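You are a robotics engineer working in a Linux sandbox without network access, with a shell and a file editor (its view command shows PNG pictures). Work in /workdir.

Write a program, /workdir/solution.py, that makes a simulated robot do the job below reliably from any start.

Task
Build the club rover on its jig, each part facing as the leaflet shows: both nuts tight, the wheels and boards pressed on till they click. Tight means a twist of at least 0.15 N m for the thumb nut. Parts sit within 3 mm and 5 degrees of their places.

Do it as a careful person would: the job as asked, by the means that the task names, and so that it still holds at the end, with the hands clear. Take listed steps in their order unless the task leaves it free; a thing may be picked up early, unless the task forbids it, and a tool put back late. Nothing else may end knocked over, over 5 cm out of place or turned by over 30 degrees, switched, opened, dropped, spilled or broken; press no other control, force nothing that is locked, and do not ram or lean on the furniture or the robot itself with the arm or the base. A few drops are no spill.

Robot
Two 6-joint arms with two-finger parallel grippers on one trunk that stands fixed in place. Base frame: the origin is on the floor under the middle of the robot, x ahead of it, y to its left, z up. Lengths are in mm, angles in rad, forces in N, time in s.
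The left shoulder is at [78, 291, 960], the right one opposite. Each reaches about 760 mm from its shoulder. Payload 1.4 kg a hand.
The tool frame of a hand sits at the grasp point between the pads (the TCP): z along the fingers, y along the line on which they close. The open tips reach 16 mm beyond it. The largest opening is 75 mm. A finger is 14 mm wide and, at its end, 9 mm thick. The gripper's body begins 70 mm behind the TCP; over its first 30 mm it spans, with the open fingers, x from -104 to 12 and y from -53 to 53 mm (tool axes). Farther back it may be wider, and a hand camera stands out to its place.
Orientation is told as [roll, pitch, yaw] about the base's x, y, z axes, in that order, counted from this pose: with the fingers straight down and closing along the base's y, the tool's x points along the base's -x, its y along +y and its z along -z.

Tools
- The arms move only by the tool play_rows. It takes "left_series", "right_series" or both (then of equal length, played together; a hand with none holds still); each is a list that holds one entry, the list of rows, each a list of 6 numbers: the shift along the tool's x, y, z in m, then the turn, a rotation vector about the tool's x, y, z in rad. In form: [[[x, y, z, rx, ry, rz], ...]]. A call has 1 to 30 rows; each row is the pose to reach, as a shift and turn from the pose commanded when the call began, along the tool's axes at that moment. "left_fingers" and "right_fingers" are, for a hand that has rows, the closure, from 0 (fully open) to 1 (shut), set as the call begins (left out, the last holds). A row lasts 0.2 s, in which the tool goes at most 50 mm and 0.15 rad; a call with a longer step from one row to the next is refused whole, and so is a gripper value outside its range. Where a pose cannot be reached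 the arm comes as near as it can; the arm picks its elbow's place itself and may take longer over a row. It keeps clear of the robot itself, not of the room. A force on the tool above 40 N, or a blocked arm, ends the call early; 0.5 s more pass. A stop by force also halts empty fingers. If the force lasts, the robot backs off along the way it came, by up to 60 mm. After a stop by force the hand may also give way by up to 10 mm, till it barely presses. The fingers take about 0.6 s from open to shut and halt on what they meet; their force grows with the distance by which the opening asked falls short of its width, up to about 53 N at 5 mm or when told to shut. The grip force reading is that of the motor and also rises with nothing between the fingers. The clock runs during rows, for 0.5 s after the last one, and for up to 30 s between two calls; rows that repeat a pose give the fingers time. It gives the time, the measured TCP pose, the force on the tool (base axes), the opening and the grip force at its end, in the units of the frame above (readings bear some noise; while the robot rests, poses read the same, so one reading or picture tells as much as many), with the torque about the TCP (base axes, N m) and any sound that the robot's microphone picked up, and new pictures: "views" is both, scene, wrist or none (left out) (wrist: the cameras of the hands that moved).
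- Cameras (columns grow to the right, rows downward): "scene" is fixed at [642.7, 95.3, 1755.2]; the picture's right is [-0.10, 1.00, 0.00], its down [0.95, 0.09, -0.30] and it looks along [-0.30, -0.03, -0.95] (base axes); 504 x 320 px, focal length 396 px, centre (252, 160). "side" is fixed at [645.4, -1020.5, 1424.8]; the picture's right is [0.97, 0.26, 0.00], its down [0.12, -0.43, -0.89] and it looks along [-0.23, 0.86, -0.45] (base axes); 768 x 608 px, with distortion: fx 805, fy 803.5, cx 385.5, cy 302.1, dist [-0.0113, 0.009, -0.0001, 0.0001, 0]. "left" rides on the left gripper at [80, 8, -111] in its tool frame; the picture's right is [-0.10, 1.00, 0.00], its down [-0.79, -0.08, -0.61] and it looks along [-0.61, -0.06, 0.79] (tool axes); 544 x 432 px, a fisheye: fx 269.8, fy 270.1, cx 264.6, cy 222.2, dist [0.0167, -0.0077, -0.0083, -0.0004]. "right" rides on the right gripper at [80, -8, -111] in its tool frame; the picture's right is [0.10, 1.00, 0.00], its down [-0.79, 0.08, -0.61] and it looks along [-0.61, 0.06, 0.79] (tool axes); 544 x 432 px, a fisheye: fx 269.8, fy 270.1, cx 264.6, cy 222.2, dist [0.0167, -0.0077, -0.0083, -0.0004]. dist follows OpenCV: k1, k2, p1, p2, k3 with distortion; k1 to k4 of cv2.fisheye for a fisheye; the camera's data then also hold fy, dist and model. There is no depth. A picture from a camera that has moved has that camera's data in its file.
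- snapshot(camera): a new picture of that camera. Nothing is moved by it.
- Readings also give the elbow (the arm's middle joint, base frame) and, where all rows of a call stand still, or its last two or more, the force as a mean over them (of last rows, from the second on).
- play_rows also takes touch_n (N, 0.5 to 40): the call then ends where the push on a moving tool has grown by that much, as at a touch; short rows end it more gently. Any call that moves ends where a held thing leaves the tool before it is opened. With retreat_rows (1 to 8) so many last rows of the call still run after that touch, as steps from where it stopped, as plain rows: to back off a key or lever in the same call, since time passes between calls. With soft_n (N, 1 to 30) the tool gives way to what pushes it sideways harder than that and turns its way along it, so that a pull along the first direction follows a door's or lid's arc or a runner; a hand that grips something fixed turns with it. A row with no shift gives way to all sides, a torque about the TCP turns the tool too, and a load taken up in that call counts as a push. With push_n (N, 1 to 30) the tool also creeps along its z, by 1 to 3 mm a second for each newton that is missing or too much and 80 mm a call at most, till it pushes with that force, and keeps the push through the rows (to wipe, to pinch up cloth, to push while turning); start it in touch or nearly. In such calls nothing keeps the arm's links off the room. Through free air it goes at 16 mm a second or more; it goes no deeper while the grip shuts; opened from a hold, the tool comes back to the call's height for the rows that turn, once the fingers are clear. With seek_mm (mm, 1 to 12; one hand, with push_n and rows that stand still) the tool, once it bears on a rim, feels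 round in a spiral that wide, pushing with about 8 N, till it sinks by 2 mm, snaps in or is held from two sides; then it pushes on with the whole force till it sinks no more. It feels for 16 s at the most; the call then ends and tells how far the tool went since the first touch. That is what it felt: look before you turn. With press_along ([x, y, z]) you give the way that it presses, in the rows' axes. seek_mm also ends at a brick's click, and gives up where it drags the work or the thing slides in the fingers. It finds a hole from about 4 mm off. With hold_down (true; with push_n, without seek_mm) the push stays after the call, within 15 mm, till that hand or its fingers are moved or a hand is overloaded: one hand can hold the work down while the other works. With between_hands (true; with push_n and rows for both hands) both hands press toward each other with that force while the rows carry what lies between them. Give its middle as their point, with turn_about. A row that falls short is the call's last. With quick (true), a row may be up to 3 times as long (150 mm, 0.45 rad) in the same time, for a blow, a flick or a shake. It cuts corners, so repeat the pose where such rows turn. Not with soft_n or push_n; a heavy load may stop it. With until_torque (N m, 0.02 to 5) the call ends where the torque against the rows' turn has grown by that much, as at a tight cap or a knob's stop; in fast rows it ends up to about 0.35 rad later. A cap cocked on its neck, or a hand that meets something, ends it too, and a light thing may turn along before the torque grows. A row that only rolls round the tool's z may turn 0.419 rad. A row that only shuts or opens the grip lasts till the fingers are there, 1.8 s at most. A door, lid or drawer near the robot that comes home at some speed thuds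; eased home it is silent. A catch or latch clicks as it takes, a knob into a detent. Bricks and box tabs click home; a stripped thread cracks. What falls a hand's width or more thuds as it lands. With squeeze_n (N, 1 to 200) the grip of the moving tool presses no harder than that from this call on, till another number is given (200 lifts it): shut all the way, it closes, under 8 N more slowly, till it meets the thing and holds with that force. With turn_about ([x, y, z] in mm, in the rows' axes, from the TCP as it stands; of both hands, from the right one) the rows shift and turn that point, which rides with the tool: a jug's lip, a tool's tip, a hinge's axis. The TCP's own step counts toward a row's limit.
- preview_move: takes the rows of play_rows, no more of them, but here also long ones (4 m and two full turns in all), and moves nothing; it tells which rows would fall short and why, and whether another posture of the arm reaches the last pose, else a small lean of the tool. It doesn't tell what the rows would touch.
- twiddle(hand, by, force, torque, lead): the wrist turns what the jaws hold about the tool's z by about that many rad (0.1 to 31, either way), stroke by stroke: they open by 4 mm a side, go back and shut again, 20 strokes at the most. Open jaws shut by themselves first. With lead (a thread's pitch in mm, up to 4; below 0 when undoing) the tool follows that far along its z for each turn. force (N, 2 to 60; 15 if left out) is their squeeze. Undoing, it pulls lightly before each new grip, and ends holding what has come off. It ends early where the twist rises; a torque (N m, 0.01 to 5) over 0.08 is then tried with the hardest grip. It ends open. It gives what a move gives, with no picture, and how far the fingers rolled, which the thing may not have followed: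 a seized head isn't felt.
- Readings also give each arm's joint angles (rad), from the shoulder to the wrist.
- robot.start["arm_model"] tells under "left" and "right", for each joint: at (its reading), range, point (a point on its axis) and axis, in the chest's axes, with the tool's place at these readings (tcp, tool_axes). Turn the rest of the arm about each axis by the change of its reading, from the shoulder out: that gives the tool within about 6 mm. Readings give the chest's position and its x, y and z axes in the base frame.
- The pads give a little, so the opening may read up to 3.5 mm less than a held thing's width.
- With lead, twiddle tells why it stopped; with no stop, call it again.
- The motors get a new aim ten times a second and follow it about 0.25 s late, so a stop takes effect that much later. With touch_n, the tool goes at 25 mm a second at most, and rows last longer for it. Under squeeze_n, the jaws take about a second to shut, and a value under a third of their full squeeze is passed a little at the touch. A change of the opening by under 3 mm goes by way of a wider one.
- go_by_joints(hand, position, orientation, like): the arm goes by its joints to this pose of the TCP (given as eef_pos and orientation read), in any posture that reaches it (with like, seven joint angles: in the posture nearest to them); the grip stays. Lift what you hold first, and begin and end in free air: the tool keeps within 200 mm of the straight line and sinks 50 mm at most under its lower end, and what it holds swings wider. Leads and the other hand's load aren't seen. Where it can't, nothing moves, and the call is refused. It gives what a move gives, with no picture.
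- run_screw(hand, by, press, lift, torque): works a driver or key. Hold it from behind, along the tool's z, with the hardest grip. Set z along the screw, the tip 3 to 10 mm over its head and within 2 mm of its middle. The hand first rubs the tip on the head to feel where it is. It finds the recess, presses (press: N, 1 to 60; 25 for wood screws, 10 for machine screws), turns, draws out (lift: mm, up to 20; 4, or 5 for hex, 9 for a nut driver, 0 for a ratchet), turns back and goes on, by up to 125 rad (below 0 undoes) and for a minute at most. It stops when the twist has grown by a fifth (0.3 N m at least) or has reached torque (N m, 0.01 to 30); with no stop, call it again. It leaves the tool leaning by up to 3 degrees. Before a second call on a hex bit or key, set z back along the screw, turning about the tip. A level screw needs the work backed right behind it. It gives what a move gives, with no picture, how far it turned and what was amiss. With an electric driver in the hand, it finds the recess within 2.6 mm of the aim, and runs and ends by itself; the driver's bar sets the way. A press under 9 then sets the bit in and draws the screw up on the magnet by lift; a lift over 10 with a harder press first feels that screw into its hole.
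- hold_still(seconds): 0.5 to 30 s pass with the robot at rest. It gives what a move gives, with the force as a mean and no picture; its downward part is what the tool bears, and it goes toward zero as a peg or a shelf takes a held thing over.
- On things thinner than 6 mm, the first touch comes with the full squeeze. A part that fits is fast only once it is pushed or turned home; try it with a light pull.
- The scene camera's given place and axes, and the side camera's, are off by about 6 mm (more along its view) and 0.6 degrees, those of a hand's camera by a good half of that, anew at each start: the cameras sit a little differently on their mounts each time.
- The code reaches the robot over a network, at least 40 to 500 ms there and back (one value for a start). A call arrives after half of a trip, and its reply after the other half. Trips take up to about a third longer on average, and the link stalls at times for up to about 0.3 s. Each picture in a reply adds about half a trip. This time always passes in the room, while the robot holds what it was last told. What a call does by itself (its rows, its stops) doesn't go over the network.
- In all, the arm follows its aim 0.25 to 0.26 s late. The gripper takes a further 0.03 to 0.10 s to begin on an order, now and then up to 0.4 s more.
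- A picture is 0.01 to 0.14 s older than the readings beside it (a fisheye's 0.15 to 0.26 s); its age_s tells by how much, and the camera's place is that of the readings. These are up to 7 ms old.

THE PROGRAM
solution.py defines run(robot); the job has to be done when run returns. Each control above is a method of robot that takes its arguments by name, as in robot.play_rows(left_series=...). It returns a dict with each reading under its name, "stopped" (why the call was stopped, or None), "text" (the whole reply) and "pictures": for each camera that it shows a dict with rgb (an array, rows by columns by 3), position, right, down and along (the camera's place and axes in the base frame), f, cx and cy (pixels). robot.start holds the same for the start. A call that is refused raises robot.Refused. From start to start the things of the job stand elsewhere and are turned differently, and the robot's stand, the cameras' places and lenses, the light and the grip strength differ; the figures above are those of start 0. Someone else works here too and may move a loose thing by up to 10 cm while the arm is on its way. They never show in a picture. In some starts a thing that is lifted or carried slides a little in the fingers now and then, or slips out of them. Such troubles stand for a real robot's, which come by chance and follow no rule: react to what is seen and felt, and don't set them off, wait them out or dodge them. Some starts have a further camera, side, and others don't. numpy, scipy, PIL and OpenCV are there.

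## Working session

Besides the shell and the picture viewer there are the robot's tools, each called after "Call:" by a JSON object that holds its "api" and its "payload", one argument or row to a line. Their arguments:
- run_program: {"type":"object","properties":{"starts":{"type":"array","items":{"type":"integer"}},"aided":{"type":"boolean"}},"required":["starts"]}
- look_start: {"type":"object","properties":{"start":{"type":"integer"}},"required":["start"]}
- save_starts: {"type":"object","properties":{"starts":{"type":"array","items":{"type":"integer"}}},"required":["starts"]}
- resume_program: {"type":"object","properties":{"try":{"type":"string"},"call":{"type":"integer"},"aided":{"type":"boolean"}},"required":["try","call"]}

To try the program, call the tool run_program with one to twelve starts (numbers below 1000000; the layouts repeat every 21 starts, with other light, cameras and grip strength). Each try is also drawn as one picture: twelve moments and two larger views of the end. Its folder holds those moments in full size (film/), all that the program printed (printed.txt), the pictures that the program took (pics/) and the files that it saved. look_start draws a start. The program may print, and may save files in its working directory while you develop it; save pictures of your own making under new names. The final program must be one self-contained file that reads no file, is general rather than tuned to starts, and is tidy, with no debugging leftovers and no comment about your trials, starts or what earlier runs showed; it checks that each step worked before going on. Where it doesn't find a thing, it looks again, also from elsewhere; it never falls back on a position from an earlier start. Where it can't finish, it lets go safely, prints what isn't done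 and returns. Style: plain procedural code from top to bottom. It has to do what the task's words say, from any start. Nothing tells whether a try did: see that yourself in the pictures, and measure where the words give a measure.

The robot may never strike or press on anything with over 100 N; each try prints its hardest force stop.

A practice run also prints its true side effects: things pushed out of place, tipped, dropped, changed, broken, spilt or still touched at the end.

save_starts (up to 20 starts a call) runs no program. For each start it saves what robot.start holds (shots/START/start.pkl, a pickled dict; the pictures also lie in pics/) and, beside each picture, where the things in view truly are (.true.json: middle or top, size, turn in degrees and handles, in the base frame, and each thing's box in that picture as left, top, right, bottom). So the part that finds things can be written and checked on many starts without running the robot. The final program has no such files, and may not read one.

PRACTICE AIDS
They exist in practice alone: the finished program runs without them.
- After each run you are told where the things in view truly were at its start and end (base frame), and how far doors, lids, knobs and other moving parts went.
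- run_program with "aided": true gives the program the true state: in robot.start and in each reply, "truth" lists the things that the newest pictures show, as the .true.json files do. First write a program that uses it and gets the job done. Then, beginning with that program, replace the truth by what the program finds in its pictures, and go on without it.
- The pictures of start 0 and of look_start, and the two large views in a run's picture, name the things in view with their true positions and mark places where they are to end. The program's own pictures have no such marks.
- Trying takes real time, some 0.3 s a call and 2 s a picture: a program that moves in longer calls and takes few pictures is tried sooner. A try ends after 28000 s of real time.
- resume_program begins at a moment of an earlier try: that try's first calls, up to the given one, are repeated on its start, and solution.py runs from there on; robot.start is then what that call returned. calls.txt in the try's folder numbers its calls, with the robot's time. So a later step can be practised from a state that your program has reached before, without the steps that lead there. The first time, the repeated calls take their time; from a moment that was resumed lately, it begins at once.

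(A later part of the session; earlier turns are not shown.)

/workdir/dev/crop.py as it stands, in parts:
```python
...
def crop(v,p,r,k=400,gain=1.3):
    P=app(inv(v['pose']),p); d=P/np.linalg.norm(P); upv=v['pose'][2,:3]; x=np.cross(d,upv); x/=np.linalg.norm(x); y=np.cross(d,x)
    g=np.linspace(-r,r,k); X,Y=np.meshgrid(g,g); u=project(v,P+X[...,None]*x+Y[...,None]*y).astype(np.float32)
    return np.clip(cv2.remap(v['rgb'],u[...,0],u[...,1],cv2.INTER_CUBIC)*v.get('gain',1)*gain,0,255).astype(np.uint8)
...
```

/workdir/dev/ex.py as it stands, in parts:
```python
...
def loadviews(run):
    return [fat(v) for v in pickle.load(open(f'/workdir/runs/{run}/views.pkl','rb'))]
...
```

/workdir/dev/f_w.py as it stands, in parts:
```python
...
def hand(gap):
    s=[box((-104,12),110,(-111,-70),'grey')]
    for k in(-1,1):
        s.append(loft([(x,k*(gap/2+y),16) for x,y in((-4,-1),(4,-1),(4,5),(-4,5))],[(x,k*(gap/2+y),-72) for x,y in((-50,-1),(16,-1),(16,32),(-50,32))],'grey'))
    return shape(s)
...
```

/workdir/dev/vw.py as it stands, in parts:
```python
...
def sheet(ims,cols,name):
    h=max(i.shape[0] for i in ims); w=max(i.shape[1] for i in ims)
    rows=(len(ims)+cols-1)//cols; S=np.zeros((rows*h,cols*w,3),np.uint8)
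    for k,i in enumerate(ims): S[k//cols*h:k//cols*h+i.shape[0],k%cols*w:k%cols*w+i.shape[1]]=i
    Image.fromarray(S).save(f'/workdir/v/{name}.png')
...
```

Call:
{"api": "run_program", "payload": {
  "starts": [447,456,461,458,443,446]
}}

```text
start 447: the program ran to its end; ended at 1367 s after 589 calls; force stops 0; side effects: none; picture: runs/061_start447/film.png
truly, at the start (base frame, mm): battery holder middle [554.0, 268.0, 757.0], turned -10.0 degrees; gear motor middle [556.0, 132.0, 761.0], turned 39.0 degrees; gear motor middle [335.0, -90.0, 761.0], turned 50.0 degrees; motor clamp middle [626.0, 208.0, 762.0], turned -135.0 degrees; thumb nut middle [619.0, 95.0, 757.0], turned 94.0 degrees; thumb nut middle [774.0, 225.0, 747.0], turned 104.0 degrees; drive wheel middle [657.0, 36.0, 778.0], turned 135.0 degrees; drive wheel middle [431.0, -191.0, 778.0], turned -45.0 degrees; controller board middle [259.0, -43.0, 756.0], turned -28.0 degrees; line sensor middle [377.0, -339.0, 762.0], turned -21.0 degrees; sonar module middle [474.0, -152.0, 758.0], turned 38.0 degrees; green work board middle [492.0, -25.0, 757.0], turned -135.0 degrees; rover chassis middle [499.0, -32.0, 787.0], turned -135.0 degrees; knurled nut middle [264.0, -399.0, 757.0], turned 135.0 degrees
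truly, at the end (base frame, mm): battery holder middle [532.0, -65.0, 784.0], turned -135.0 degrees; gear motor middle [569.0, -27.0, 785.0], turned 44.0 degrees; gear motor middle [493.0, -102.0, 785.0], turned 46.0 degrees; motor clamp middle [538.0, -71.0, 800.0], turned 46.0 degrees; thumb nut middle [519.0, -90.0, 811.0], turned 45.0 degrees; thumb nut middle [557.0, -52.0, 811.0], turned 43.0 degrees; drive wheel middle [596.0, -29.0, 785.0], turned -39.0 degrees; drive wheel middle [496.0, -128.0, 785.0], turned 131.0 degrees; controller board middle [484.0, -17.0, 789.0], turned -135.0 degrees; line sensor middle [435.0, 32.0, 779.0], turned -135.0 degrees; sonar module middle [454.0, 13.0, 793.0], turned -135.0 degrees; class computer middle [284.0, -552.0, 777.0], turned -45.0 degrees; knurled nut middle [264.0, -399.0, 757.0], turned 135.0 degrees; repair board middle [351.0, -570.0, 745.0], turned -45.0 degrees; fan middle [390.0, -694.0, 757.0], turned -33.0 degrees; air duct middle [476.0, -618.0, 757.0], turned -45.0 degrees
truly, parts that move: brown mailer front wall turns from 90 (shut) to 0 (open) degrees: 0 at the start, 0 to 0 on the way, 0 at the end; brown mailer right front ear turns from 90 (shut) to 0 (open) degrees: -0 at the start, -0 to -0 on the way, -0 at the end; brown mailer left front ear turns from 90 (shut) to 0 (open) degrees: -0 at the start, -0 to -0 on the way, -0 at the end
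[]

start 456: the program ran to its end; ended at 2297 s after 1168 calls; force stops 1, the hardest at 40 N; side effects: none; picture: runs/061_start456/film.png
truly, at the start (base frame, mm): battery holder middle [320.0, 44.0, 759.0], turned -56.0 degrees; gear motor middle [363.0, 132.0, 761.0], turned 131.0 degrees; gear motor middle [585.0, -89.0, 761.0], turned 138.0 degrees; motor clamp middle [287.0, 202.0, 762.0], turned -45.0 degrees; thumb nut middle [501.0, 324.0, 749.0], turned 6.0 degrees; thumb nut middle [250.0, 319.0, 749.0], turned -90.0 degrees; drive wheel middle [459.0, 233.0, 778.0], turned -135.0 degrees; drive wheel middle [686.0, 7.0, 778.0], turned 45.0 degrees; controller board middle [527.0, -164.0, 756.0], turned 84.0 degrees; line sensor middle [455.0, -54.0, 762.0], turned -67.0 degrees; sonar module middle [601.0, -5.0, 758.0], turned -122.0 degrees; red banana plug middle [325.0, 410.0, 746.0], turned 139.0 degrees; rover chassis middle [527.0, 74.0, 787.0], turned -45.0 degrees; red banana plug middle [297.0, 438.0, 746.0], turned 162.0 degrees; yellow banana plug middle [280.0, 455.0, 746.0], turned -50.0 degrees; green work board middle [520.0, 68.0, 757.0], turned -45.0 degrees
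truly, at the end (base frame, mm): battery holder middle [560.0, 108.0, 784.0], turned 135.0 degrees; gear motor middle [358.0, 149.0, 766.0], turned -29.0 degrees; gear motor middle [598.0, 70.0, 785.0], turned 137.0 degrees; motor clamp middle [566.0, 114.0, 800.0], turned -46.0 degrees; thumb nut middle [586.0, 95.0, 811.0], turned -67.0 degrees; thumb nut middle [547.0, 133.0, 811.0], turned -52.0 degrees; drive wheel middle [372.0, 90.0, 758.0], turned 106.0 degrees; drive wheel middle [624.0, 73.0, 785.0], turned 56.0 degrees; controller board middle [513.0, 60.0, 789.0], turned -44.0 degrees; line sensor middle [464.0, 10.0, 779.0], turned -45.0 degrees; sonar module middle [483.0, 29.0, 792.0], turned -43.0 degrees; black banana plug middle [207.0, 529.0, 746.0], turned 136.0 degrees; black banana plug middle [235.0, 501.0, 746.0], turned 157.0 degrees; yellow banana plug middle [252.0, 484.0, 746.0], turned 136.0 degrees; yellow banana plug middle [280.0, 455.0, 746.0], turned -50.0 degrees; red banana plug middle [297.0, 438.0, 746.0], turned 162.0 degrees
truly, parts that move: brown mailer left front ear turns from 90 (shut) to 0 (open) degrees: -0 at the start, -0 to -0 on the way, -0 at the end; brown mailer front wall turns from 90 (shut) to 0 (open) degrees: 0 at the start, 0 to 0 on the way, 0 at the end; brown mailer right front ear turns from 90 (shut) to 0 (open) degrees: -0 at the start, -0 to -0 on the way, -0 at the end
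['left wheel']

start 461: the program ran to its end; ended at 1769 s after 752 calls; force stops 0; side effects: none; picture: runs/061_start461/film.png
truly, at the start (base frame, mm): battery holder middle [272.0, 105.0, 760.0], turned 123.0 degrees; gear motor middle [363.0, 132.0, 761.0], turned 131.0 degrees; gear motor middle [585.0, -89.0, 761.0], turned 139.0 degrees; motor clamp middle [287.0, 202.0, 762.0], turned -45.0 degrees; thumb nut middle [294.0, 332.0, 757.0], turned -28.0 degrees; thumb nut middle [443.0, 145.0, 757.0], turned 173.0 degrees; drive wheel middle [459.0, 233.0, 778.0], turned -135.0 degrees; drive wheel middle [686.0, 7.0, 778.0], turned 45.0 degrees; controller board middle [769.0, -157.0, 766.0], turned -91.0 degrees; line sensor middle [697.0, -224.0, 762.0], turned -117.0 degrees; sonar module middle [437.0, -2.0, 758.0], turned 169.0 degrees; rover chassis middle [527.0, 74.0, 787.0], turned -45.0 degrees; green work board middle [520.0, 68.0, 757.0], turned -45.0 degrees; red banana plug middle [325.0, 410.0, 746.0], turned 139.0 degrees; red banana plug middle [297.0, 438.0, 746.0], turned 162.0 degrees; yellow banana plug middle [280.0, 455.0, 746.0], turned -50.0 degrees
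truly, at the end (base frame, mm): battery holder middle [560.0, 109.0, 784.0], turned -45.0 degrees; gear motor middle [522.0, 145.0, 785.0], turned 135.0 degrees; gear motor middle [597.0, 70.0, 785.0], turned 137.0 degrees; motor clamp middle [566.0, 114.0, 800.0], turned -43.0 degrees; thumb nut middle [547.0, 133.0, 811.0], turned 37.0 degrees; thumb nut middle [585.0, 95.0, 811.0], turned 103.0 degrees; drive wheel middle [524.0, 171.0, 785.0], turned 48.0 degrees; drive wheel middle [624.0, 74.0, 785.0], turned 46.0 degrees; controller board middle [513.0, 60.0, 789.0], turned -44.0 degrees; line sensor middle [464.0, 11.0, 779.0], turned -44.0 degrees; sonar module middle [483.0, 30.0, 792.0], turned -44.0 degrees; black banana plug middle [235.0, 501.0, 746.0], turned 157.0 degrees; black banana plug middle [206.0, 529.0, 746.0], turned 136.0 degrees; yellow banana plug middle [252.0, 484.0, 746.0], turned 136.0 degrees; yellow banana plug middle [280.0, 455.0, 746.0], turned -50.0 degrees; red banana plug middle [297.0, 438.0, 746.0], turned 162.0 degrees
[]

start 458: the program ran to its end; ended at 1421 s after 622 calls; force stops 0; side effects: none; picture: runs/061_start458/film.png
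truly, at the start (base frame, mm): battery holder middle [728.0, 178.0, 761.0], turned 95.0 degrees; gear motor middle [486.0, 132.0, 761.0], turned 36.0 degrees; gear motor middle [264.0, -90.0, 761.0], turned 53.0 degrees; motor clamp middle [556.0, 208.0, 762.0], turned -135.0 degrees; thumb nut middle [481.0, 49.0, 757.0], turned 172.0 degrees; thumb nut middle [698.0, 13.0, 747.0], turned -151.0 degrees; drive wheel middle [587.0, 36.0, 778.0], turned 135.0 degrees; drive wheel middle [360.0, -191.0, 778.0], turned -45.0 degrees; controller board middle [485.0, -164.0, 762.0], turned 7.0 degrees; line sensor middle [347.0, -322.0, 762.0], turned -4.0 degrees; sonar module middle [292.0, -12.0, 758.0], turned 6.0 degrees; rover chassis middle [428.0, -32.0, 787.0], turned -135.0 degrees; green work board middle [421.0, -25.0, 757.0], turned -135.0 degrees; knurled nut middle [194.0, -399.0, 757.0], turned 135.0 degrees; rover leaflet middle [630.0, -234.0, 873.0], turned -135.0 degrees
truly, at the end (base frame, mm): battery holder middle [462.0, -65.0, 784.0], turned 45.0 degrees; gear motor middle [498.0, -26.0, 785.0], turned 44.0 degrees; gear motor middle [423.0, -101.0, 785.0], turned 45.0 degrees; motor clamp middle [467.0, -71.0, 800.0], turned -134.0 degrees; thumb nut middle [448.0, -90.0, 811.0], turned 139.0 degrees; thumb nut middle [487.0, -52.0, 811.0], turned -173.0 degrees; drive wheel middle [524.0, -29.0, 785.0], turned -40.0 degrees; drive wheel middle [426.0, -128.0, 785.0], turned 132.0 degrees; controller board middle [414.0, -17.0, 789.0], turned -135.0 degrees; line sensor middle [365.0, 32.0, 779.0], turned -135.0 degrees; sonar module middle [384.0, 13.0, 793.0], turned -135.0 degrees; class computer middle [213.0, -552.0, 777.0], turned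 -45.0 degrees; repair board middle [280.0, -570.0, 745.0], turned -45.0 degrees; knurled nut middle [194.0, -399.0, 757.0], turned 135.0 degrees; air duct middle [406.0, -618.0, 757.0], turned -45.0 degrees; fan middle [319.0, -694.0, 757.0], turned -33.0 degrees
[]

start 443: the program ran to its end; ended at 1427 s after 625 calls; force stops 0; side effects: none; picture: runs/061_start443/film.png
truly, at the start (base frame, mm): battery holder middle [597.0, 331.0, 760.0], turned 14.0 degrees; gear motor middle [451.0, 136.0, 761.0], turned 84.0 degrees; gear motor middle [450.0, -177.0, 761.0], turned 96.0 degrees; motor clamp middle [446.0, 240.0, 762.0], turned -90.0 degrees; thumb nut middle [367.0, 11.0, 757.0], turned 96.0 degrees; thumb nut middle [525.0, 365.0, 747.0], turned -70.0 degrees; drive wheel middle [590.0, 140.0, 778.0], turned 180.0 degrees; drive wheel middle [590.0, -180.0, 778.0], turned 0.0 degrees; controller board middle [363.0, -268.0, 762.0], turned -73.0 degrees; line sensor middle [425.0, -361.0, 762.0], turned -46.0 degrees; sonar module middle [559.0, -425.0, 747.0], turned -5.0 degrees; knurled nut middle [619.0, -445.0, 757.0], turned 180.0 degrees; yellow banana plug middle [620.0, 424.0, 746.0], turned -95.0 degrees; yellow banana plug middle [620.0, 464.0, 746.0], turned 91.0 degrees; red banana plug middle [620.0, 400.0, 746.0], turned 117.0 degrees; black banana plug middle [620.0, 488.0, 746.0], turned 112.0 degrees
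truly, at the end (base frame, mm): battery holder middle [572.0, -20.0, 784.0], turned 90.0 degrees; gear motor middle [571.0, 33.0, 785.0], turned 89.0 degrees; gear motor middle [570.0, -73.0, 785.0], turned 90.0 degrees; motor clamp middle [580.0, -21.0, 800.0], turned -89.0 degrees; thumb nut middle [580.0, -47.0, 811.0], turned -117.0 degrees; thumb nut middle [580.0, 7.0, 811.0], turned 167.0 degrees; drive wheel middle [592.0, 50.0, 785.0], turned 171.0 degrees; drive wheel middle [591.0, -90.0, 785.0], turned 3.0 degrees; controller board middle [504.0, -20.0, 789.0], turned -90.0 degrees; line sensor middle [435.0, -20.0, 779.0], turned -90.0 degrees; sonar module middle [462.0, -20.0, 793.0], turned -90.0 degrees
[]

start 446: the program ran to its end; ended at 1685 s after 678 calls; force stops 0; side effects: none; picture: runs/061_start446/film.png
truly, at the start (base frame, mm): battery holder middle [567.0, 204.0, 760.0], turned -41.0 degrees; gear motor middle [451.0, 36.0, 761.0], turned 83.0 degrees; gear motor middle [450.0, -277.0, 761.0], turned 96.0 degrees; motor clamp middle [446.0, 140.0, 762.0], turned -90.0 degrees; thumb nut middle [684.0, 161.0, 749.0], turned -41.0 degrees; thumb nut middle [377.0, 182.0, 757.0], turned -153.0 degrees; drive wheel middle [590.0, 40.0, 778.0], turned 180.0 degrees; drive wheel middle [589.0, -280.0, 778.0], turned 0.0 degrees; controller board middle [364.0, -209.0, 762.0], turned -48.0 degrees; line sensor middle [676.0, -430.0, 762.0], turned -94.0 degrees; sonar module middle [496.0, -459.0, 758.0], turned 158.0 degrees; black banana plug middle [620.0, 428.0, 746.0], turned 91.0 degrees; black banana plug middle [620.0, 388.0, 746.0], turned 112.0 degrees; yellow banana plug middle [620.0, 364.0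, 746.0], turned 91.0 degrees; yellow banana plug middle [620.0, 324.0, 746.0], turned -95.0 degrees; red banana plug middle [620.0, 300.0, 746.0], turned 117.0 degrees
truly, at the end (base frame, mm): battery holder middle [573.0, -120.0, 784.0], turned 90.0 degrees; gear motor middle [571.0, -66.0, 785.0], turned 90.0 degrees; gear motor middle [573.0, -172.0, 785.0], turned 91.0 degrees; motor clamp middle [581.0, -120.0, 800.0], turned -89.0 degrees; thumb nut middle [582.0, -146.0, 811.0], turned -6.0 degrees; thumb nut middle [581.0, -92.0, 811.0], turned 129.0 degrees; drive wheel middle [591.0, -49.0, 785.0], turned 180.0 degrees; drive wheel middle [593.0, -189.0, 785.0], turned 7.0 degrees; controller board middle [505.0, -120.0, 789.0], turned -90.0 degrees; line sensor middle [436.0, -120.0, 779.0], turned -91.0 degrees; sonar module middle [463.0, -121.0, 792.0], turned -90.0 degrees
[]
```

```bash
cd /workdir; python3 dev/sm.py 061 | cut -c1-400; cut -c1-330 runs/061_start456/log.txt | sed -n 1,135p
```

```text
== 061_start443

battery left 32.0 cY t35@14 cX t35@90 3.7 t 70 + p2.0 END0.62 [0.1 0.3 0.5]
left motor left 18.8 cX t30@90 cX t30@90 2.4 t 150 + p2.0 END0.59 [-0.7 0.6 1. ]
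right motor right 18.8 cX t20@90 cX t20@90 2.3 t 191 + p2.0 END0.64 [-0.9 0.2 2.5]
clamp left 22 cY t45@-1 cY t46@8 3.2 t 237 + p2.0 END0.64 [-0.7 0.5 0.8] c c
left nut left 22.7 cY t35@151 cX t35@60 1.8 t 298 + p2.0 END0.66 [4.3 0.3 1.4]
tighten right cY t55@180 126 t 341 ..................SS 6.1 END0.61 [-0.5 0.9 1.3] c
right nut right 22.7 cY t30@179 cX t30@120 1.6 t 646 - + p2.0 END0.64 [4.5 0.7 1.5]
tighten right cY t35@173 114 t 715 .......S.S..........S...SSSSS 6.5 END0.59 [-0.7 0.3 0.9]
left wheel left 56 cY t35@2 cY t35@0 2.3 t 1049 + p2.0 END0.72 [0.1 0.7 2. ]
right wheel right 56 cY t9@123 cY t16@109 1.5 t 1088 + p3.5 END0.77 [0.5 0.5 0.6]
controller right 43.9 cX t15@107 cX t15@91 1.4 t 1130 + END0.66 [0.7 0.3 0.3]
line sensor right 28.7 cY t20@-136 cY t20@-180 2.1 t 1170 + p2.0 END0.65 [0.8 0.3 0.7]
sonar right 15.8 cX t45@78 cZ t54@159 11.0 t 1203 OVER 13.4 cZ t40@30 cY t10@1 + p13.0 !!a pose is out of the left arm's reach; trying again c
sonar left 21.0 cY t50@29 cZ t68@18 7.7 t 1325 OVER 13.4 cZ t48@164 cY t25@-180 + p12.0 END0.55 [-0.7 0.7 2.6]
DONE 11111111111 t 1427.1
== 061_start446

battery left 32.0 cY t15@139 cX t15@90 6.2 t 61 c
battery right 57.5 cY t5@0 cY t5@180 1.8 t 135 + p2.0 END0.61 [0.4 0.2 1. ]
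left motor right 18.8 cX t20@90 cX t20@90 2.3 t 184 + p2.0 END0.52 [-0.9 0.4 2.5]
right motor right 18.8 cX t15@90 cX t15@91 2.1 t 235 + p2.0 END0.55 [-0.8 0.3 4.3]
clamp right 22 cY t40@-178 cY t40@180 1.9 t 273 + p2.0 END0.61 [-0.8 0.5 1.2] c
left nut right 22.7 cY t25@152 cX t25@105 1.7 t 348 + p2.0 END0.67 [4.5 0.6 1.7]
tighten right cY t40@180 132 t 404 ...S.........S.SS...SSSSS 6.2 END0.63 [-0.9 0.6 0.5] c
right nut left 22.7 cX t45@72 LIFT 1.6 t 721 c
right nut right 22.7 cY t3@-53 cX t45@120 1.2 t 782 - - - + p2.0 END0.59 [4. 0.6 1.7]
tighten right cY t35@173 144 t 902 ...............SS 6.1 END0.51 [-0.9 0.4 0.9]
left wheel left 56 cY t56@1 cY t60@19 2.9 t 1137 + p3.5 END0.67 [-0.5 0.7 1.9]
right wheel right 56 cY t12@93 cY t15@90 1.6 t 1182 - + p3.5 END0.81 [-0. 1.7 1.9]
controller right 43.9 cX t10@132 cX t10@91 1.2 t 1253 - + p2.0 END0.62 [0.4 0.1 0.7]
line sensor right 42.0 cY t55@23 LOOSE 4.5 5.5 t 1323 !!the line sensor is not between the fingers; trying again c
line sensor right 30.0 cY t50@21 LOOSE 4.5 5.2 t 1363 c
line sensor right 28.7 cX t60@122 cY t30@1 3.4 t 1416 + p4.0 END0.55 [2.2 0.5 0.7] >> 593 ['heard: pop']
line sensor right 28.7 cY t1@116 cY t0@113 1.1 t 1470 p2.0 END0.63 [3. 0.5 3. ] c
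sonar right 45.1 cY t0@-153 cX t0@60 11.9 t 1507 c
sonar left 21.0 cY t5@149 cY t58@-18 6.7 t 1565 OVER 13.4 cX t51@103 cY t0@109 + p10.5 END0.44 [0. 0.2 1.6]
DONE 11111111111 t 1684.9
== 061_start447
 c
battery left 32.0 cY t24@-179 cX t30@90 2.6 t 97 + p2.0 END0.57 [-0.6 0.3 1.5]
left motor left 18.8 cX t30@90 cX t30@90 2.4 t 144 + p2.0 END0.55 [-1.3 1. 1.4]
right motor right 18.8 cX t0@71 cX t0@98 1.5 t 180 - - - + p2.0 END0.52 [-1.4 0.6 2.9]
clamp left 22 cY t44@180 cY t69@34 6.2 t 277 OVER 22 cY t86@-146 cY t20@180 + p2.0 END0.63 [-0.8 1. 0.4] c
drag left nut left cZ t52@136 [-0.17 -0.98  0.  ] 25 c
left nut left 22.7 cY t50@135 cX t5@120 8.3 t 405 c
left nut right 22.7 cY t25@-174 cY t25@165 1.5 t 444 + p2.0 END0.6 [4.2 0.4 3.9]
tighten right cX t40@-133 138 t 495 ................SS 6.1 END0.53 [-0.8 0.5 1.4] c
right nut left 22.7 cX t35@118 cX t35@90 1.9 t 735 + p2.0 END0.61 [4.1 0.1 2.1]
tighten right cY t15@-150 144 t 782 ...............SS 6.1 END0.58 [-1.2 0.4 1. ]
left wheel left 16 cX t53@90 cX t45@90 7.7 t 979 + p7.0 + p3.5 END0.7 [0.7 1. 0.7]
sonar right 21.0 cY t10@173 LIFT 0.9 t 1045
right wheel right 56 cY t25@180 cY t29@-152 1.4 t 1078 + p3.5 END0.64 [0.3 1. 0.8] c
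controller right 43.9 cY t18@124 cX t5@89 2.3 t 1129 + p2.0 END0.63 [0.6 0.3 0.4]
line sensor right 28.7 cX t10@115 cX t10@-120 5.2 t 1167 c
line sensor left 28.7 cX t10@60 cY t10@180 1.1 t 1213 + p2.0 END0.4 [0.1 0.3 0.7] c
sonar right 21.0 cY t0@33 cZ t62@-174 7.0 t 1260 OVER 13.4 cX t30@30 cY t5@179 + p10.5 END0.39 [-0.4 0.7 1.7]
DONE 11111111111 t 1367.0
== 061_start456
 c
battery left 32.0 cX t5@114 cX t15@90 2.0 t 98 + p2.0 END0.6 [-0. 0.1 0.8]
left motor left 18.8 cX t15@90 cX t15@89 1.8 t 148 + p2.0 END0.46 [-1.1 0.9 1.9]
right motor right 18.8 cX t40@91 cX t40@90 2.5 t 186 !!the right motor is not where it was; trying again c c
right motor right 18.8 cX t40@90 cX t40@90 2.8 t 250 - - + p2.0 END0.56 [-0.9 0.5 1. ] c
clamp left 22 cY t30@-5 cY t30@0 5.2 t 335 slid(0.25,5.8,2.6) - !!a pose is out of the left arm's reach; trying again slid(0.57,5.3,3.9) c
clamp left 22 cX t25@91 cY t25@0 6.4 t 409 + p2.0 END0.6 [-1. 0.4 1. ] c
left nut left 22.7 cY t10@169 cX t30@91 2.2 t 461 + p2.0 END0.61 [2.6 0.7 2.8]
tighten left cX t30@97 138 t 501 ................SSSSSSSSS 6.8 END0.67 [-0.2 1. 1. ]
right nut left 22.7 cX t30@76 LIFT 0.9 t 783 c
right nut left 22.7 cX t35@-51 cY t35@15 1.8 t 834 + p2.0 END0.7 [4.4 0.4 1.6]
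tighten left cX t50@84 126 t 879 ..................SS 6.1 END0.64 [-0.1 0.6 2.1]
left wheel left 56 cY t36@-6 cY t35@0 1.5 t 1167 + p7.0 + p7.0 + p7.0 + p7.0 + p7.0 + p7.0 + p7.0 + p7.0 !!the left wheel does not go in; trying again c
left wheel left 56 cY t15@10 cY t15@15 7.9 t 1370 !!the left wheel is not between the fingers; trying again c
left wheel left 56 cY t25@15 cX t25@60 8.0 t 1399 c
left wheel left 56 cX t30@99 cY t60@-1 3.4 t 1433 + p7.0 slid(0.59,2.0,10.5) - >> 696 ['stopped in row 4 (left hand): the force on the tool passed its limit at 40 N (the readings are from a !!the left arm was stopped: stopped in row 4 (left hand): the force on the tool passed its limit at 40 N (the readings are from after the stop c
left wheel left 56 cX t30@99 cY t60@-1 3.3 t 1527 + p7.0 + p7.0 + p7.0 + p7.0 + p7.0 + p7.0 + p7.0 + p7.0 !!the left wheel does not go in; trying again c
left wheel left 56 cY t5@-5 cY t5@15 7.7 t 1738 c
left wheel left 56 cY t5@26 cY t5@15 7.8 t 1768 c
left wheel left 56 cY t5@13 cY t5@15 7.8 t 1799 c
left wheel left 56 cY t5@12 cY t5@15 7.8 t 1829 c
left wheel left 56 cY t5@1 cY t5@15 7.8 t 1858 !!GAVE UP the left wheel could not be built in
right wheel right 16 cX t63@90 cX t50@90 8.7 t 1888 slid(0.49,7.7,11.0) slid(0.66,6.5,7.9) !!a pose is out of the right arm's reach; trying again c
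right wheel right 56 cY t24@120 cZ t45@90 3.0 t 1954 + p7.0 END0.8 [0.3 1. 2.1] c
controller right 43.9 cY t17@111 cY t5@180 6.7 t 2023 c
controller right 43.9 cY t25@-0 cX t25@91 1.9 t 2068 + p7.0 END0.65 [0.4 0.1 0.8]
line sensor right 28.7 cY t0@66 cY t0@153 1.0 t 2115 - - + p2.0 END0.56 [0.6 0.5 0.5]
sonar right 21.0 cX t45@103 cX t59@152 7.6 t 2186 OVER 13.4 cZ t65@-18 cY t50@0 + p7.6 END0.4 [2.5 0.7 0.6]
sonar right 45.1 cX t20@90 cX t20@91 0.9 t 2266 p10.5 END0.51 [-0.4 0.5 2.7]
DONE 11111101111 t 2297.4
== 061_start458

battery left 32.0 cY t45@140 cX t45@90 3.2 t 60 + p2.0 END0.58 [-0.4 0.9 0.5]
left motor left 18.8 cX t20@90 cX t20@90 2.3 t 129 + p2.0 END0.5 [-1.5 0.9 3.8]
right motor right 18.8 cX t5@90 cX t5@90 2.7 t 163 + p2.0 END0.58 [-0.3 0.5 3.2]
clamp right 22 cY t45@-179 cY t45@180 3.5 t 210 slid(0.59,7.9,12.8) slid(0.5,7.3,11.9) + p2.0 END0.67 [-0.7 0.7 0.3] c
drag left nut right cX t52@136 [1.   0.09 0.  ] 3 c c
drag left nut right cX t54@140 [1. 0. 0.] 19 c
left nut right 24.0 cX t44@124 LOOSE 1.7 8.4 t 364 c
left nut right 22.7 cX t4@134 cY t20@165 1.2 t 412 slid(0.55,2.1,10.7) - - - + p2.0 END0.46 [4.3 0.1 3.7]
tighten right cY t15@-138 144 t 507 ...............SS 6.1 END0.59 [-0.8 0.2 1.8] c
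right nut right 22.7 cY t20@168 cY t20@165 1.5 t 729 - - + p2.0 END0.6 [4. 0.4 0.4]
tighten right cX t10@-126 144 t 813 ...............SS 6.1 END0.54 [-1.2 0.5 1.4]
left wheel left 16 cX t46@90 cX t35@90 6.5 t 1009 + p3.5 END0.73 [-0.2 1.1 0.7]
right wheel right 56 cY t27@-159 cY t38@-133 1.5 t 1049 + p3.5 END0.61 [0.3 1.1 0.8]
controller right 43.9 cX t15@51 cX t15@-90 2.4 t 1089 + END0.51 [0.4 0.2 0.2] c
line sensor right 28.7 cX t21@150 cX t30@-120 5.3 t 1143 slid(0.31,2.4,0.7) c
line sensor left 28.7 cX t5@61 cY t5@179 0.9 t 1189 - + p4.0 END0.43 [0.6 0.1 0.4]
sonar left 21.0 cY t0@-2 cX t0@10 11.4 t 1244 c
sonar right 21.0 cX t40@-120 cY t55@-165 6.8 t 1287 !!the sonar is not where it was; trying again c
sonar left 21.0 cX t5@60 cZ t56@25 7.1 t 1320 OVER 13.4 cX t37@-179 cY t5@179 + p10.5 END0.43 [0.9 0.3 0.8]
DONE 11111111111 t 1420.6
== 061_start461
 c
sonar left 21.0 cY t20@34 LIFT 0.6 t 103
battery left 32.0 cX t10@-102 cX t10@90 1.8 t 144 + p2.0 END0.56 [-0.1 0.2 0.9]
left motor left 18.8 cX t15@90 cX t15@90 1.8 t 193 + p2.0 END0.53 [-2.5 0.3 1.9] c
left motor left 18.8 cX t12@85 cX t10@90 2.6 t 242 + p2.0 END0.5 [1.5 3. 7.6] c c c
left motor left 18.8 cX t11@94 cX t15@90 2.0 t 309 + p2.0 END0.54 [-2.8 0.7 1.5] c
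left motor left 18.8 cX t11@87 cX t10@90 2.6 t 356 slid(0.49,1.0,7.6) + p2.0 END0.55 [-1.7 0.6 5. ]
right motor right 18.8 cX t40@91 cX t40@90 2.5 t 397 + p2.0 END0.56 [-0.9 0.6 0.9]
clamp left 22 cY t30@1 cY t30@1 3.6 t 446 + p2.0 END0.69 [-1. 0.4 1. ] c
left nut left 22.7 cX t0@163 cY t0@153 1.2 t 505 + p2.0 END0.64 [3.7 0.3 3. ]
tighten left cX t20@102 144 t 557 ...............SS 6.1 END0.72 [-1. 0.4 0.6] c
right nut left 22.7 cX t30@67 cY t30@16 1.7 t 788 + p2.0 END0.67 [4.4 0.2 4.5]
tighten left cX t45@91 138 t 834 ................SS 6.1 END0.52 [-0. 0.2 2.2]
left wheel left 56 cY t15@18 cY t21@-44 1.4 t 1090 + p3.5 END0.65 [0.3 1.4 0.9]
right wheel right 16 cX t58@90 cZ t81@125 10.2 t 1135 OVER 56 cZ t68@-35 cY t35@-0 - - - - - - + p3.5 END0.65 [-0.7 0.7 2.1] c
controller right 46.0 cY t57@46 LOOSE 2.5 7.2 t 1393 c
controller left 43.9 cY t15@-0 cX t15@91 1.4 t 1446 + END0.62 [0.6 0.3 1.2]
line sensor right 28.7 cX t60@108 cX t60@120 8.0 t 1489 c
line sensor left 28.7 cX t10@-61 cY t10@0 1.1 t 1540 + END0.57 [0.5 0.2 0.9] c
sonar left 45.1 cX t0@168 cY t0@-150 11.8 t 1594 c
sonar right 21.0 cX t50@120 cX t56@136 8.8 t 1639 OVER 13.4 cZ t67@-24 cY t40@1 + p9.0 END0.47 [3.1 1.1 3. ]
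sonar left 45.1 cX t12@79 cX t10@91 0.5 t 1733 p10.5 END0.51 [-1.4 0.8 2.1]
DONE 11111111111 t 1768.5
leaflet [  0. 185.] 0 3.1 0.42
CKPT 0 29 t 60.6
CKPT E 29 t 60.6
 closely battery holder [-125. -169.  759.] [  0.58   2.24 131.15]
## battery holder left 32.0 cX t5@114 cX t15@90 2.0 t 98.0
 refit 0.59 [1.   0.65 2.51] True [ 0.  -0.   0.   0.2  0.6  0.4] close [ 0.5 -0.6  0.3]  gap 30.7 32.0
 grip 0.56 192 [-0.5  0.2 -0.2 -0.2 -0.1  0.3]
 watch 370 0.3 [-0.7  0.7 -0.3] grip 0.53 324 [ 0.3 -0.6  0.8 -0.1 -0.1 -0.2]
  hover [-1 -1] [-0.7  0.3 -2.9] level [-1.5 -2.5  0.8] end [-0.4 -1.3 -1.5  0.4 -0.2  0.1] True
  push 2.0 [-0.8 -1.  -2.1]
 END 0.6 [-0.   0.1  0.8] chassis [ 0.  -0.6 -0. ] []
CKPT 1 56 t 148.3
## left motor left 18.8 cX t15@90 cX t15@89 1.8 t 148.3
 refit 0.56 [1.   0.57 2.25] True [-0.1  0.1 -0.1 -0.  -0.  -0.3] close [-0.4 -0.1  0.1]  gap 17.8 18.8
 grip 0.51 184 [ 0.   0.2 -2.1  0.4 -1.1  0.8]
 watch 370 0.9 [-0.3  0.9 -0.3] grip 0.47 203 [ 1.1 -0.5 -0.2  0.3  0.   0.2]
  hover [1 1] [-0.4  1.2 -1.1] level [0.7 2.  0.5] end [ 0.2  1.5  0.5 -0.5 -0.1 -0.1] True
  push 2.0 [0.3 1.  0.2]
 END 0.46 [-1.1  0.9  1.9] chassis [-0.3 -0.5  0.1] []
CKPT 2 76 t 186.5
## right motor right 18.8 cX t40@91 cX t40@90 2.5 t 186.5
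 refit 0.44 [ 1.    0.05 -1.87] True [ 0.1  0.1  0.3 -0.   0.   0.4]the right motor is not where it was; trying again
 closely right motor [157. -76. 761.] [0.1  0.34 2.08]
 closely right motor [154. -14. 761.] [0.55 2.14 1.33]
## right motor right 18.8 cX t40@90 cX t40@90 2.8 t 250.8
 refit 0.51 [0.97 0.55 2.  ] True [ 0.1 -0.5 -0.  -0.   0.   0.3] close [0.5 0.1 0.5]  gap 17.5 18.8
 grip 0.46 100 [ 0.2 -0.2  1.7  0.1  0.7 -0.1]
 watch 310 0.1 [ 0.7 -0.5 -0.5] grip 0.56 269 [-0.5  0.9  0.7 -0.4 -0.2  0.1]
  hover [1 1] [-0.3  0.3  0.7] level [-1.8  0.9  2.4] end [-2.4  1.6  2.7  0.2  0.5 -0.1] False
 grip 0.54 284 [-1.1 -0.8  1.4  0.5 -0.3 -0.1]
  hover [1 1] [ 0.1 -1.5 -3.4] level [-0.6  2.6  2.2] end [-1.2  2.2  1.6  0.2  1.   0.2] False
 watch 370 0.1 [ 0.8  0.1 -0.5] grip 0.54 454 [ 0.8  1.1 -0.9 -0.4  0.2  0.2]
  hover [1 1] [-1.5  0.7  1. ] level [ 1.3 -0.1 -3.3] end [ 1.1 -0.5 -3.1  0.5  0.9  0. ] True
  push 2.0 [ 0.4 -2.1 -3.7]
 END 0.56 [-0.9  0.5  1. ] chassis [-0.2 -0.5  0. ] []
CKPT 3 140 t 316.8
 closely clamp [-260.  -80.  762.] [0.53 3.36 1.21]
## clamp left 22 cY t30@-5 cY t30@0 5.2 t 335.8
 refit 0.5 [1.   0.52 2.79] True [ 0.4  0.2 -0.2  1.4  0.3  0. ] close [ 2.   0.9 -1.8]  gap 20.6 22
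 [anew 0.07 0.55 1106 [ 0.7   7.37 -0.68 -0.03  0.    0.02]] grip 0.57 94 [-0.  -0.3  0.7 -0.5 -0.  -0.3]
 watch 310 0.0 [-0.2  0.8 -0.5] grip 0.25 169 [-5.8  0.8 -0.2 -0.5 -2.6 -0.1]
  hover [ 3.5  1.1 25.1  0.8 -2.3 -0.2]  [ 6.1  1.7 25.7]  [ 5.4  1.6 24.7]  [ 7.9  2.8 31.6]  [ 0.  -0.9 23.2]  [-5.2  3.9 10.7]a pose is out of the left arm's reach; trying again
 grip 0.57 109 [ 5.3 -0.2 -0.8  0.5  3.9  0.8]
 closely clamp [-140.  -80.  779.] [0.62 3.04 1.22]
## clamp left 22 cX t25@91 cY t25@0 6.4 t 409.5
 refit 0.6 [1.   0.57 2.79] True [ 0.1  0.1  0.  -0.  -0.   0. ] close [-1.1 -0.2 -0.8]  gap 20.6 22
 grip 0.63 94 [-0.8  0.1  0.6  0.1  0.2  0.3]
 watch 370 0.0 [ 0.1  0.8 -0.5] grip 0.58 198 [-0.5  0.   0.7  0.5 -0.3 -0.1]
  hover [-0.2  0.3 12.7 -0.1  0.1 -0. ]  [-1.2  0.5  5.3]  True
  push 2.0 [-1.3  0.2 -5.5]
 END 0.6 [-1.   0.4  1. ] chassis [-0.2 -0.3  0.5] []
CKPT 4 206 t 447.0
 closely left thumb nut [-369.  -24.  749.] [0.61 2.3  1.3 ]
## left thumb nut left 22.7 cY t10@169 cX t30@91 2.2 t 461.6
 refit 0.55 [1.   0.41 2.87] True [-0.2 -0.1  0.   0.6  0.7 -1.2] close [ 1.9 -0.2  2.1]  gap 21.5 22.7
 grip 0.53 50 [-2.   0.1  0.1 -0.1 -1.1 -0. ]
 grip 0.53 50 [-0.4 -0.   0.6 -0.   0.2 -0.1]
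  hover [ 0.3 -0.   7.8 -0.1 -0.  -0. ]  [ 0.3 -1.1 -0.1]  True
  push 2.0 [ 0.6 -1.3 -1.4]
 END 0.61 [2.6 0.7 2.8] chassis [-0.3 -0.6  0.4] []
## tighten left cX t30@97 138 t 501.5
 [132 0.16 g21.4 z-1.3] [132 0.10 g21.3 z-2.8] [132 0.10 g21.9 z-2.8] [132 0.12 g21.1 z-2.7] [132 -0.02 g21.3 z-1.7] [132 0.05 g21.3 z-2.2] [132 0.05 g21.1 z-2.8] [132 0.09 g21.6 z-0.8] [132 0.15 g21.4 z-2.7] [132 0.09 g21.5 z-2.7] [132 0.15 g21.4 z-3.1] [132 0.03 g20.9 z-2.3] [132 0.03 g21.7 z-2.5] [132 0.12 g21.0 z-1.6] [132 -
 watch 370 0.0 [-0.7  0.6 -0.3] END 0.67 [-0.2  1.   1. ] chassis [-0.1 -0.1  0.2] []
CKPT 5 336 t 773.2
 [anew 0.26 0.29 330 [13.03 14.72  4.23  0.11 -0.03 -0.05]] closely right thumb nut [-196.  158.  749.] [0.47 0.49 1.86]
## right thumb nut left 22.7 cX t30@76 LIFT 0.9 t 783.0
 refit 0.42 [0.98 0.59 1.68] True [ 0.5 -0.7  0.4  0.  -0.  -1.6] close [-0.7 -0.2  0.1]  gap 21.1 22.7
 grip 0.67 63 [-0.1  0.2  1.5 -0.2 -1.7  0.3]
 grip 0.61 61 [-0.1  0.1  0.3 -0.1 -1.3  0.1]
 closely right thumb nut [-180. -120.  760.] [0.74 2.29 1.59]
## right thumb nut left 22.7 cX t35@-51 cY t35@15 1.8 t 834.4
 refit 0.68 [1.   0.55 0.93] True [-0.1 -0.1 -0.   0.   0.   1.6] close [ 0.6 -1.   0.3]  gap 21.2 22.7
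 grip 0.71 72 [-0.2  0.2  0.2  0.1  0.8 -0.1]
 watch 370 0.5 [-0.5  0.7 -0.5] grip 0.7 131 [-0.5  0.1  0.3  0.1 -0.3 -0. ]
  hover [ 0.  -0.9  6.   0.  -0.   0. ]  [-1.5 -0.6  1.4]  True
  push 2.0 [-1.5 -0.9  0.7]
 END 0.7 [4.4 0.4 1.6] chassis [-0.3  0.   0.5] []
## tighten left cX t50@84 126 t 879.3
 [120 0.09 g21.0 z-1.2] [120 0.09 g21.3 z-5.2] [120 -0.01 g21.0 z-2.4] [120 0.13 g21.2 z-3.8] [120 0.03 g21.4 z-3.2] [120 0.08 g21.2 z-3.1] [120 0.06 g21.3 z-2.1] [120 0.13 g21.4 z-2.4] [120 0.04 g21.3 z0.0] [120 0.15 g21.3 z-4.4] [120 0.07 g21.3 z-1.9] [120 0.10 g21.3 z-4.0] [120 0.08 g20.9 z-3.0] [120 0.07 g21.0 z-2.8] [120 0.
 END 0.64 [-0.1  0.6  2.1] chassis [-0.2  0.2  0.3] []
CKPT 6 482 t 1167.0
## left wheel left 56 cY t36@-6 cY t35@0 1.5 t 1167.0
 refit 0.63 [0.92 0.56 2.42] True [-0.1  0.2  0.1  1.5  0.5  0.2] close [ 0.2 -0.9 -0.7]  gap 54.0 56
 grip 0.67 208 [-0.8  0.2  0.4  0.4  0.2  0.2]
 watch 370 0.3 [-0.5  0.7 -0.5] grip 0.69 392 [ 0.1  0.3 -0.4  0.5  0.   0.1]
  hover [-11.5  -0.6   0.   -0.3   0.1  -0.1]  [2.3 2.  4.3]  True
  push 2.0 [2.9 2.6 4.4]  push 3.5 [3.9 2.5 4.7]  push 5.0 [4.3 2.5 4.9]  push 7.0 [4.9 2.5 5.2]
 grip 0.66 234 [ 0.1 -0.3  0.2  0.4  0.4 -0.2]
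 grip 0.69 306 [-0.2 -0.1  0.4  0.4  0.1  0.3]
  hover [-9.6  0.5 -1.1  0.1  0.1  0.1]  [2.2 2.4 7.9]  True
  push 2.0 [ 2.8  2.1 10.8]  push 3.5 [ 3.1  2.4 11.3]  push 5.0 [ 3.7  2.4 11.7]  push 7.0 [ 4.5  2.2 11.9]
 grip 0.7 242 [ 0.1  0.1 -0.3  0.1  0.  -0.5]
 watch 370 0.7 [-0.1  0.8 -0.5] grip 0.67 355 [-0.2 -0.1  0.6 -0.1  0.3 -0.3]
  hover [-9.6 -1.   2.   0.  -0.3 -0.1]  [2.  0.2 7.6]  True
  push 2.0 [2.6 0.4 8.8]  push 3.5 [3.3 0.4 9.3]  push 5.0 [3.6 0.5 9.5]  push 7.0 [4.3 0.5 9.9]
 grip 0.67 256 [-0.2  0.1  0.1 -0.1  0.8 -0.6]
 grip 0.65 244 [-0.1  0.   0.3  0.1  0.5 -0.4]
  hover [-9.3  0.7 -0.3  0.2 -0.1 -0.1]  [1.8 2.  4.1]  True
  push 2.0 [2.2 2.  4.7]  push 3.5 [2.7 2.  4.8]  push 5.0 [3.3 2.2 5.2]  push 7.0 [4.  2.3 6. ]
 grip 0.65 254 [ 0.1  0.  -0.1  0.2 -0.1 -0.3]
 grip 0.63 249 [-0.2  0.   0.3 -0.2  0.5 -0.3]
  hover [-9.4  1.4  0.8  0.1 -0.   0. ]  [1.1 2.8 7.7]  True
  push 2.0 [1.7 2.7 9.5]  push 3.5 [ 2.5  2.5 10. ]  push 5.0 [ 3.   2.5 10.7]  push 7.0 [ 3.7  2.5 10.8]
 grip 0.67 260 [ 0.2 -0.  -0.3 -0.1  0.1  0.1]
 watch 310 0.4 [-0.6  0.6 -0.5] grip 0.63 399 [-0.3 -0.  -0.3  0.5 -1.1  0.9]
  hover [-9.6  0.8  0.9  0.1  0.   0. ]  [2.  0.8 4. ]  True
  push 2.0 [2.4 0.9 4.4]  push 3.5 [3.1 0.8 4.8]  push 5.0 [3.4 0.8 4.4]  push 7.0 [4.1 0.5 4.6]
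 grip 0.63 318 [ 0.5 -0.  -0.1  0.1  0.4 -0.1]
 grip 0.64 351 [-0.1 -0.   0.1  0.4 -0.3  0.3]
  hover [-10.4  -1.8  -1.3  -0.1   0.2  -0. ]  [1.4 0.2 7. ]  True
  push 2.0 [2.  0.  8.7]  push 3.5 [2.7 0.3 9.6]  push 5.0 [3.2 0.2 9.9]  push 7.0 [ 3.8 -0.1 10. ]
 grip 0.65 341 [ 0.1  0.  -0.2 -0.2  0.  -0.3]
 grip 0.64 360 [-0.2 -0.1  0.3  0.4  0.1  0.5]
  hover [-8.8  1.5  0.7 -0.  -0.1  0. ]  [1.5 3.9 2.7]  True
  push 2.0 [1.8 4.1 3.6]  push 3.5 [2.4 3.9 3.9]  push 5.0 [3.1 3.8 3.8]  push 7.0 [3.9 3.8 4.8]
 grip 0.63 313 [ 0.2  0.  -0.3 -0.  -0.1 -0.4]
the left wheel does not go in; trying again
 grip 0.65 207 [-0.1 -0.   0.5  0.  -0.5  0.1]
 closely left wheel [-120.  -10.  778.] [0.64 3.05 5.34]
## left wheel left 56 cY t15@10 cY t15@15 7.9 t 1370.3
 refit 0.64 [1.   0.65 2.71] True [-0.   0.  -0.  -0.  -0.   0.8] close [-2.7 -1.2 12.2]  gap 0.0 56
the left wheel is not between the fingers; trying again
 closely left wheel [-99.  27. 758.] [  0.67   3.48 234.82]
## left wheel left 56 cY t25@15 cX t25@60 8.0 t 1399.5
 refit 0.67 [1.   0.68 2.64] True [-0.   0.  -0.  -0.  -0.  -0.4] close [3.8 2.6 2.2]  gap 52.8 56
 grip 0.74 231 [-1.   0.2 -0.2  0.2 -0.   0. ]
 closely left wheel [-120. -100.  758.] [0.78 3.19 2.77]
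## left wheel left 56 cX t30@99 cY t60@-1 3.4 t 1433.6
 refit 0.75 [1.   0.7  2.45] True [-0.  -0.  -0.  -0.  -0.  -0.4] close [-1.6  4.8  9.9]  gap 52.5 56
 grip 0.62 204 [1.8 0.1 1.3 0.4 0.8 0.2]
 watch 310 0.0 [-0.1  0.8 -0.5] grip 0.61 284 [-0.7  0.3  0.4 -0.4 -0.7  0.3]
  hover [-10.2   0.   -0.4  -0.1   0.    0.1]  [ 1.2 -1.2  5.1]  True
  push 2.0 [ 3.2 -1.3  5.7]  push 3.5 [ 5.6 -1.4  7.6]  push 5.0 [ 6.  -1.4  7.9]  push 7.0 [ 6.5 -1.4  8.7]
 grip 0.59 275 [ 2.  -0.3  0.3 -0.1 10.5  0.4]
 grip 0.6 281 [-0.1  0.   0.4 -0.9  1.5 -0.1]
```

```bash
cd /workdir/dev; export OMP_NUM_THREADS=1 OPENBLAS_NUM_THREADS=1; cat > t55.py <<'E'
from ex import *
V=loadviews('061_start456')
vs=[v for v in V if 72<v.call<210]
print([(v.call,v.hand[0]) for v in vs])
sel=[v for v in vs if v.call in range(74,78) or v.call>=136][:20]
ims=[lab(crop(v,(-70,10,785),150,360),f'{v.call}{v.hand[0]}') for v in sel]
sheet(ims,5,'a')
E
python3 t55.py
```

```text
[(75, 'l'), (76, 'r'), (78, 'r'), (83, 'r'), (85, 'r'), (88, 'l'), (91, 'r'), (93, 'r'), (95, 'r'), (97, 'r'), (99, 'r'), (101, 'r'), (103, 'r'), (110, 'r'), (112, 'l'), (117, 'r'), (118, 'l'), (125, 'r'), (126, 'l'), (128, 'l'), (139, 'r'), (140, 'l'), (143, 'r'), (146, 'l'), (148, 'l'), (157, 'l'), (159, 'r'), (175, 'l'), (182, 'l'), (184, 'l'), (186, 'l'), (193, 'l'), (195, 'r'), (205, 'l'), (206, 'r'), (208, 'l')]
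```

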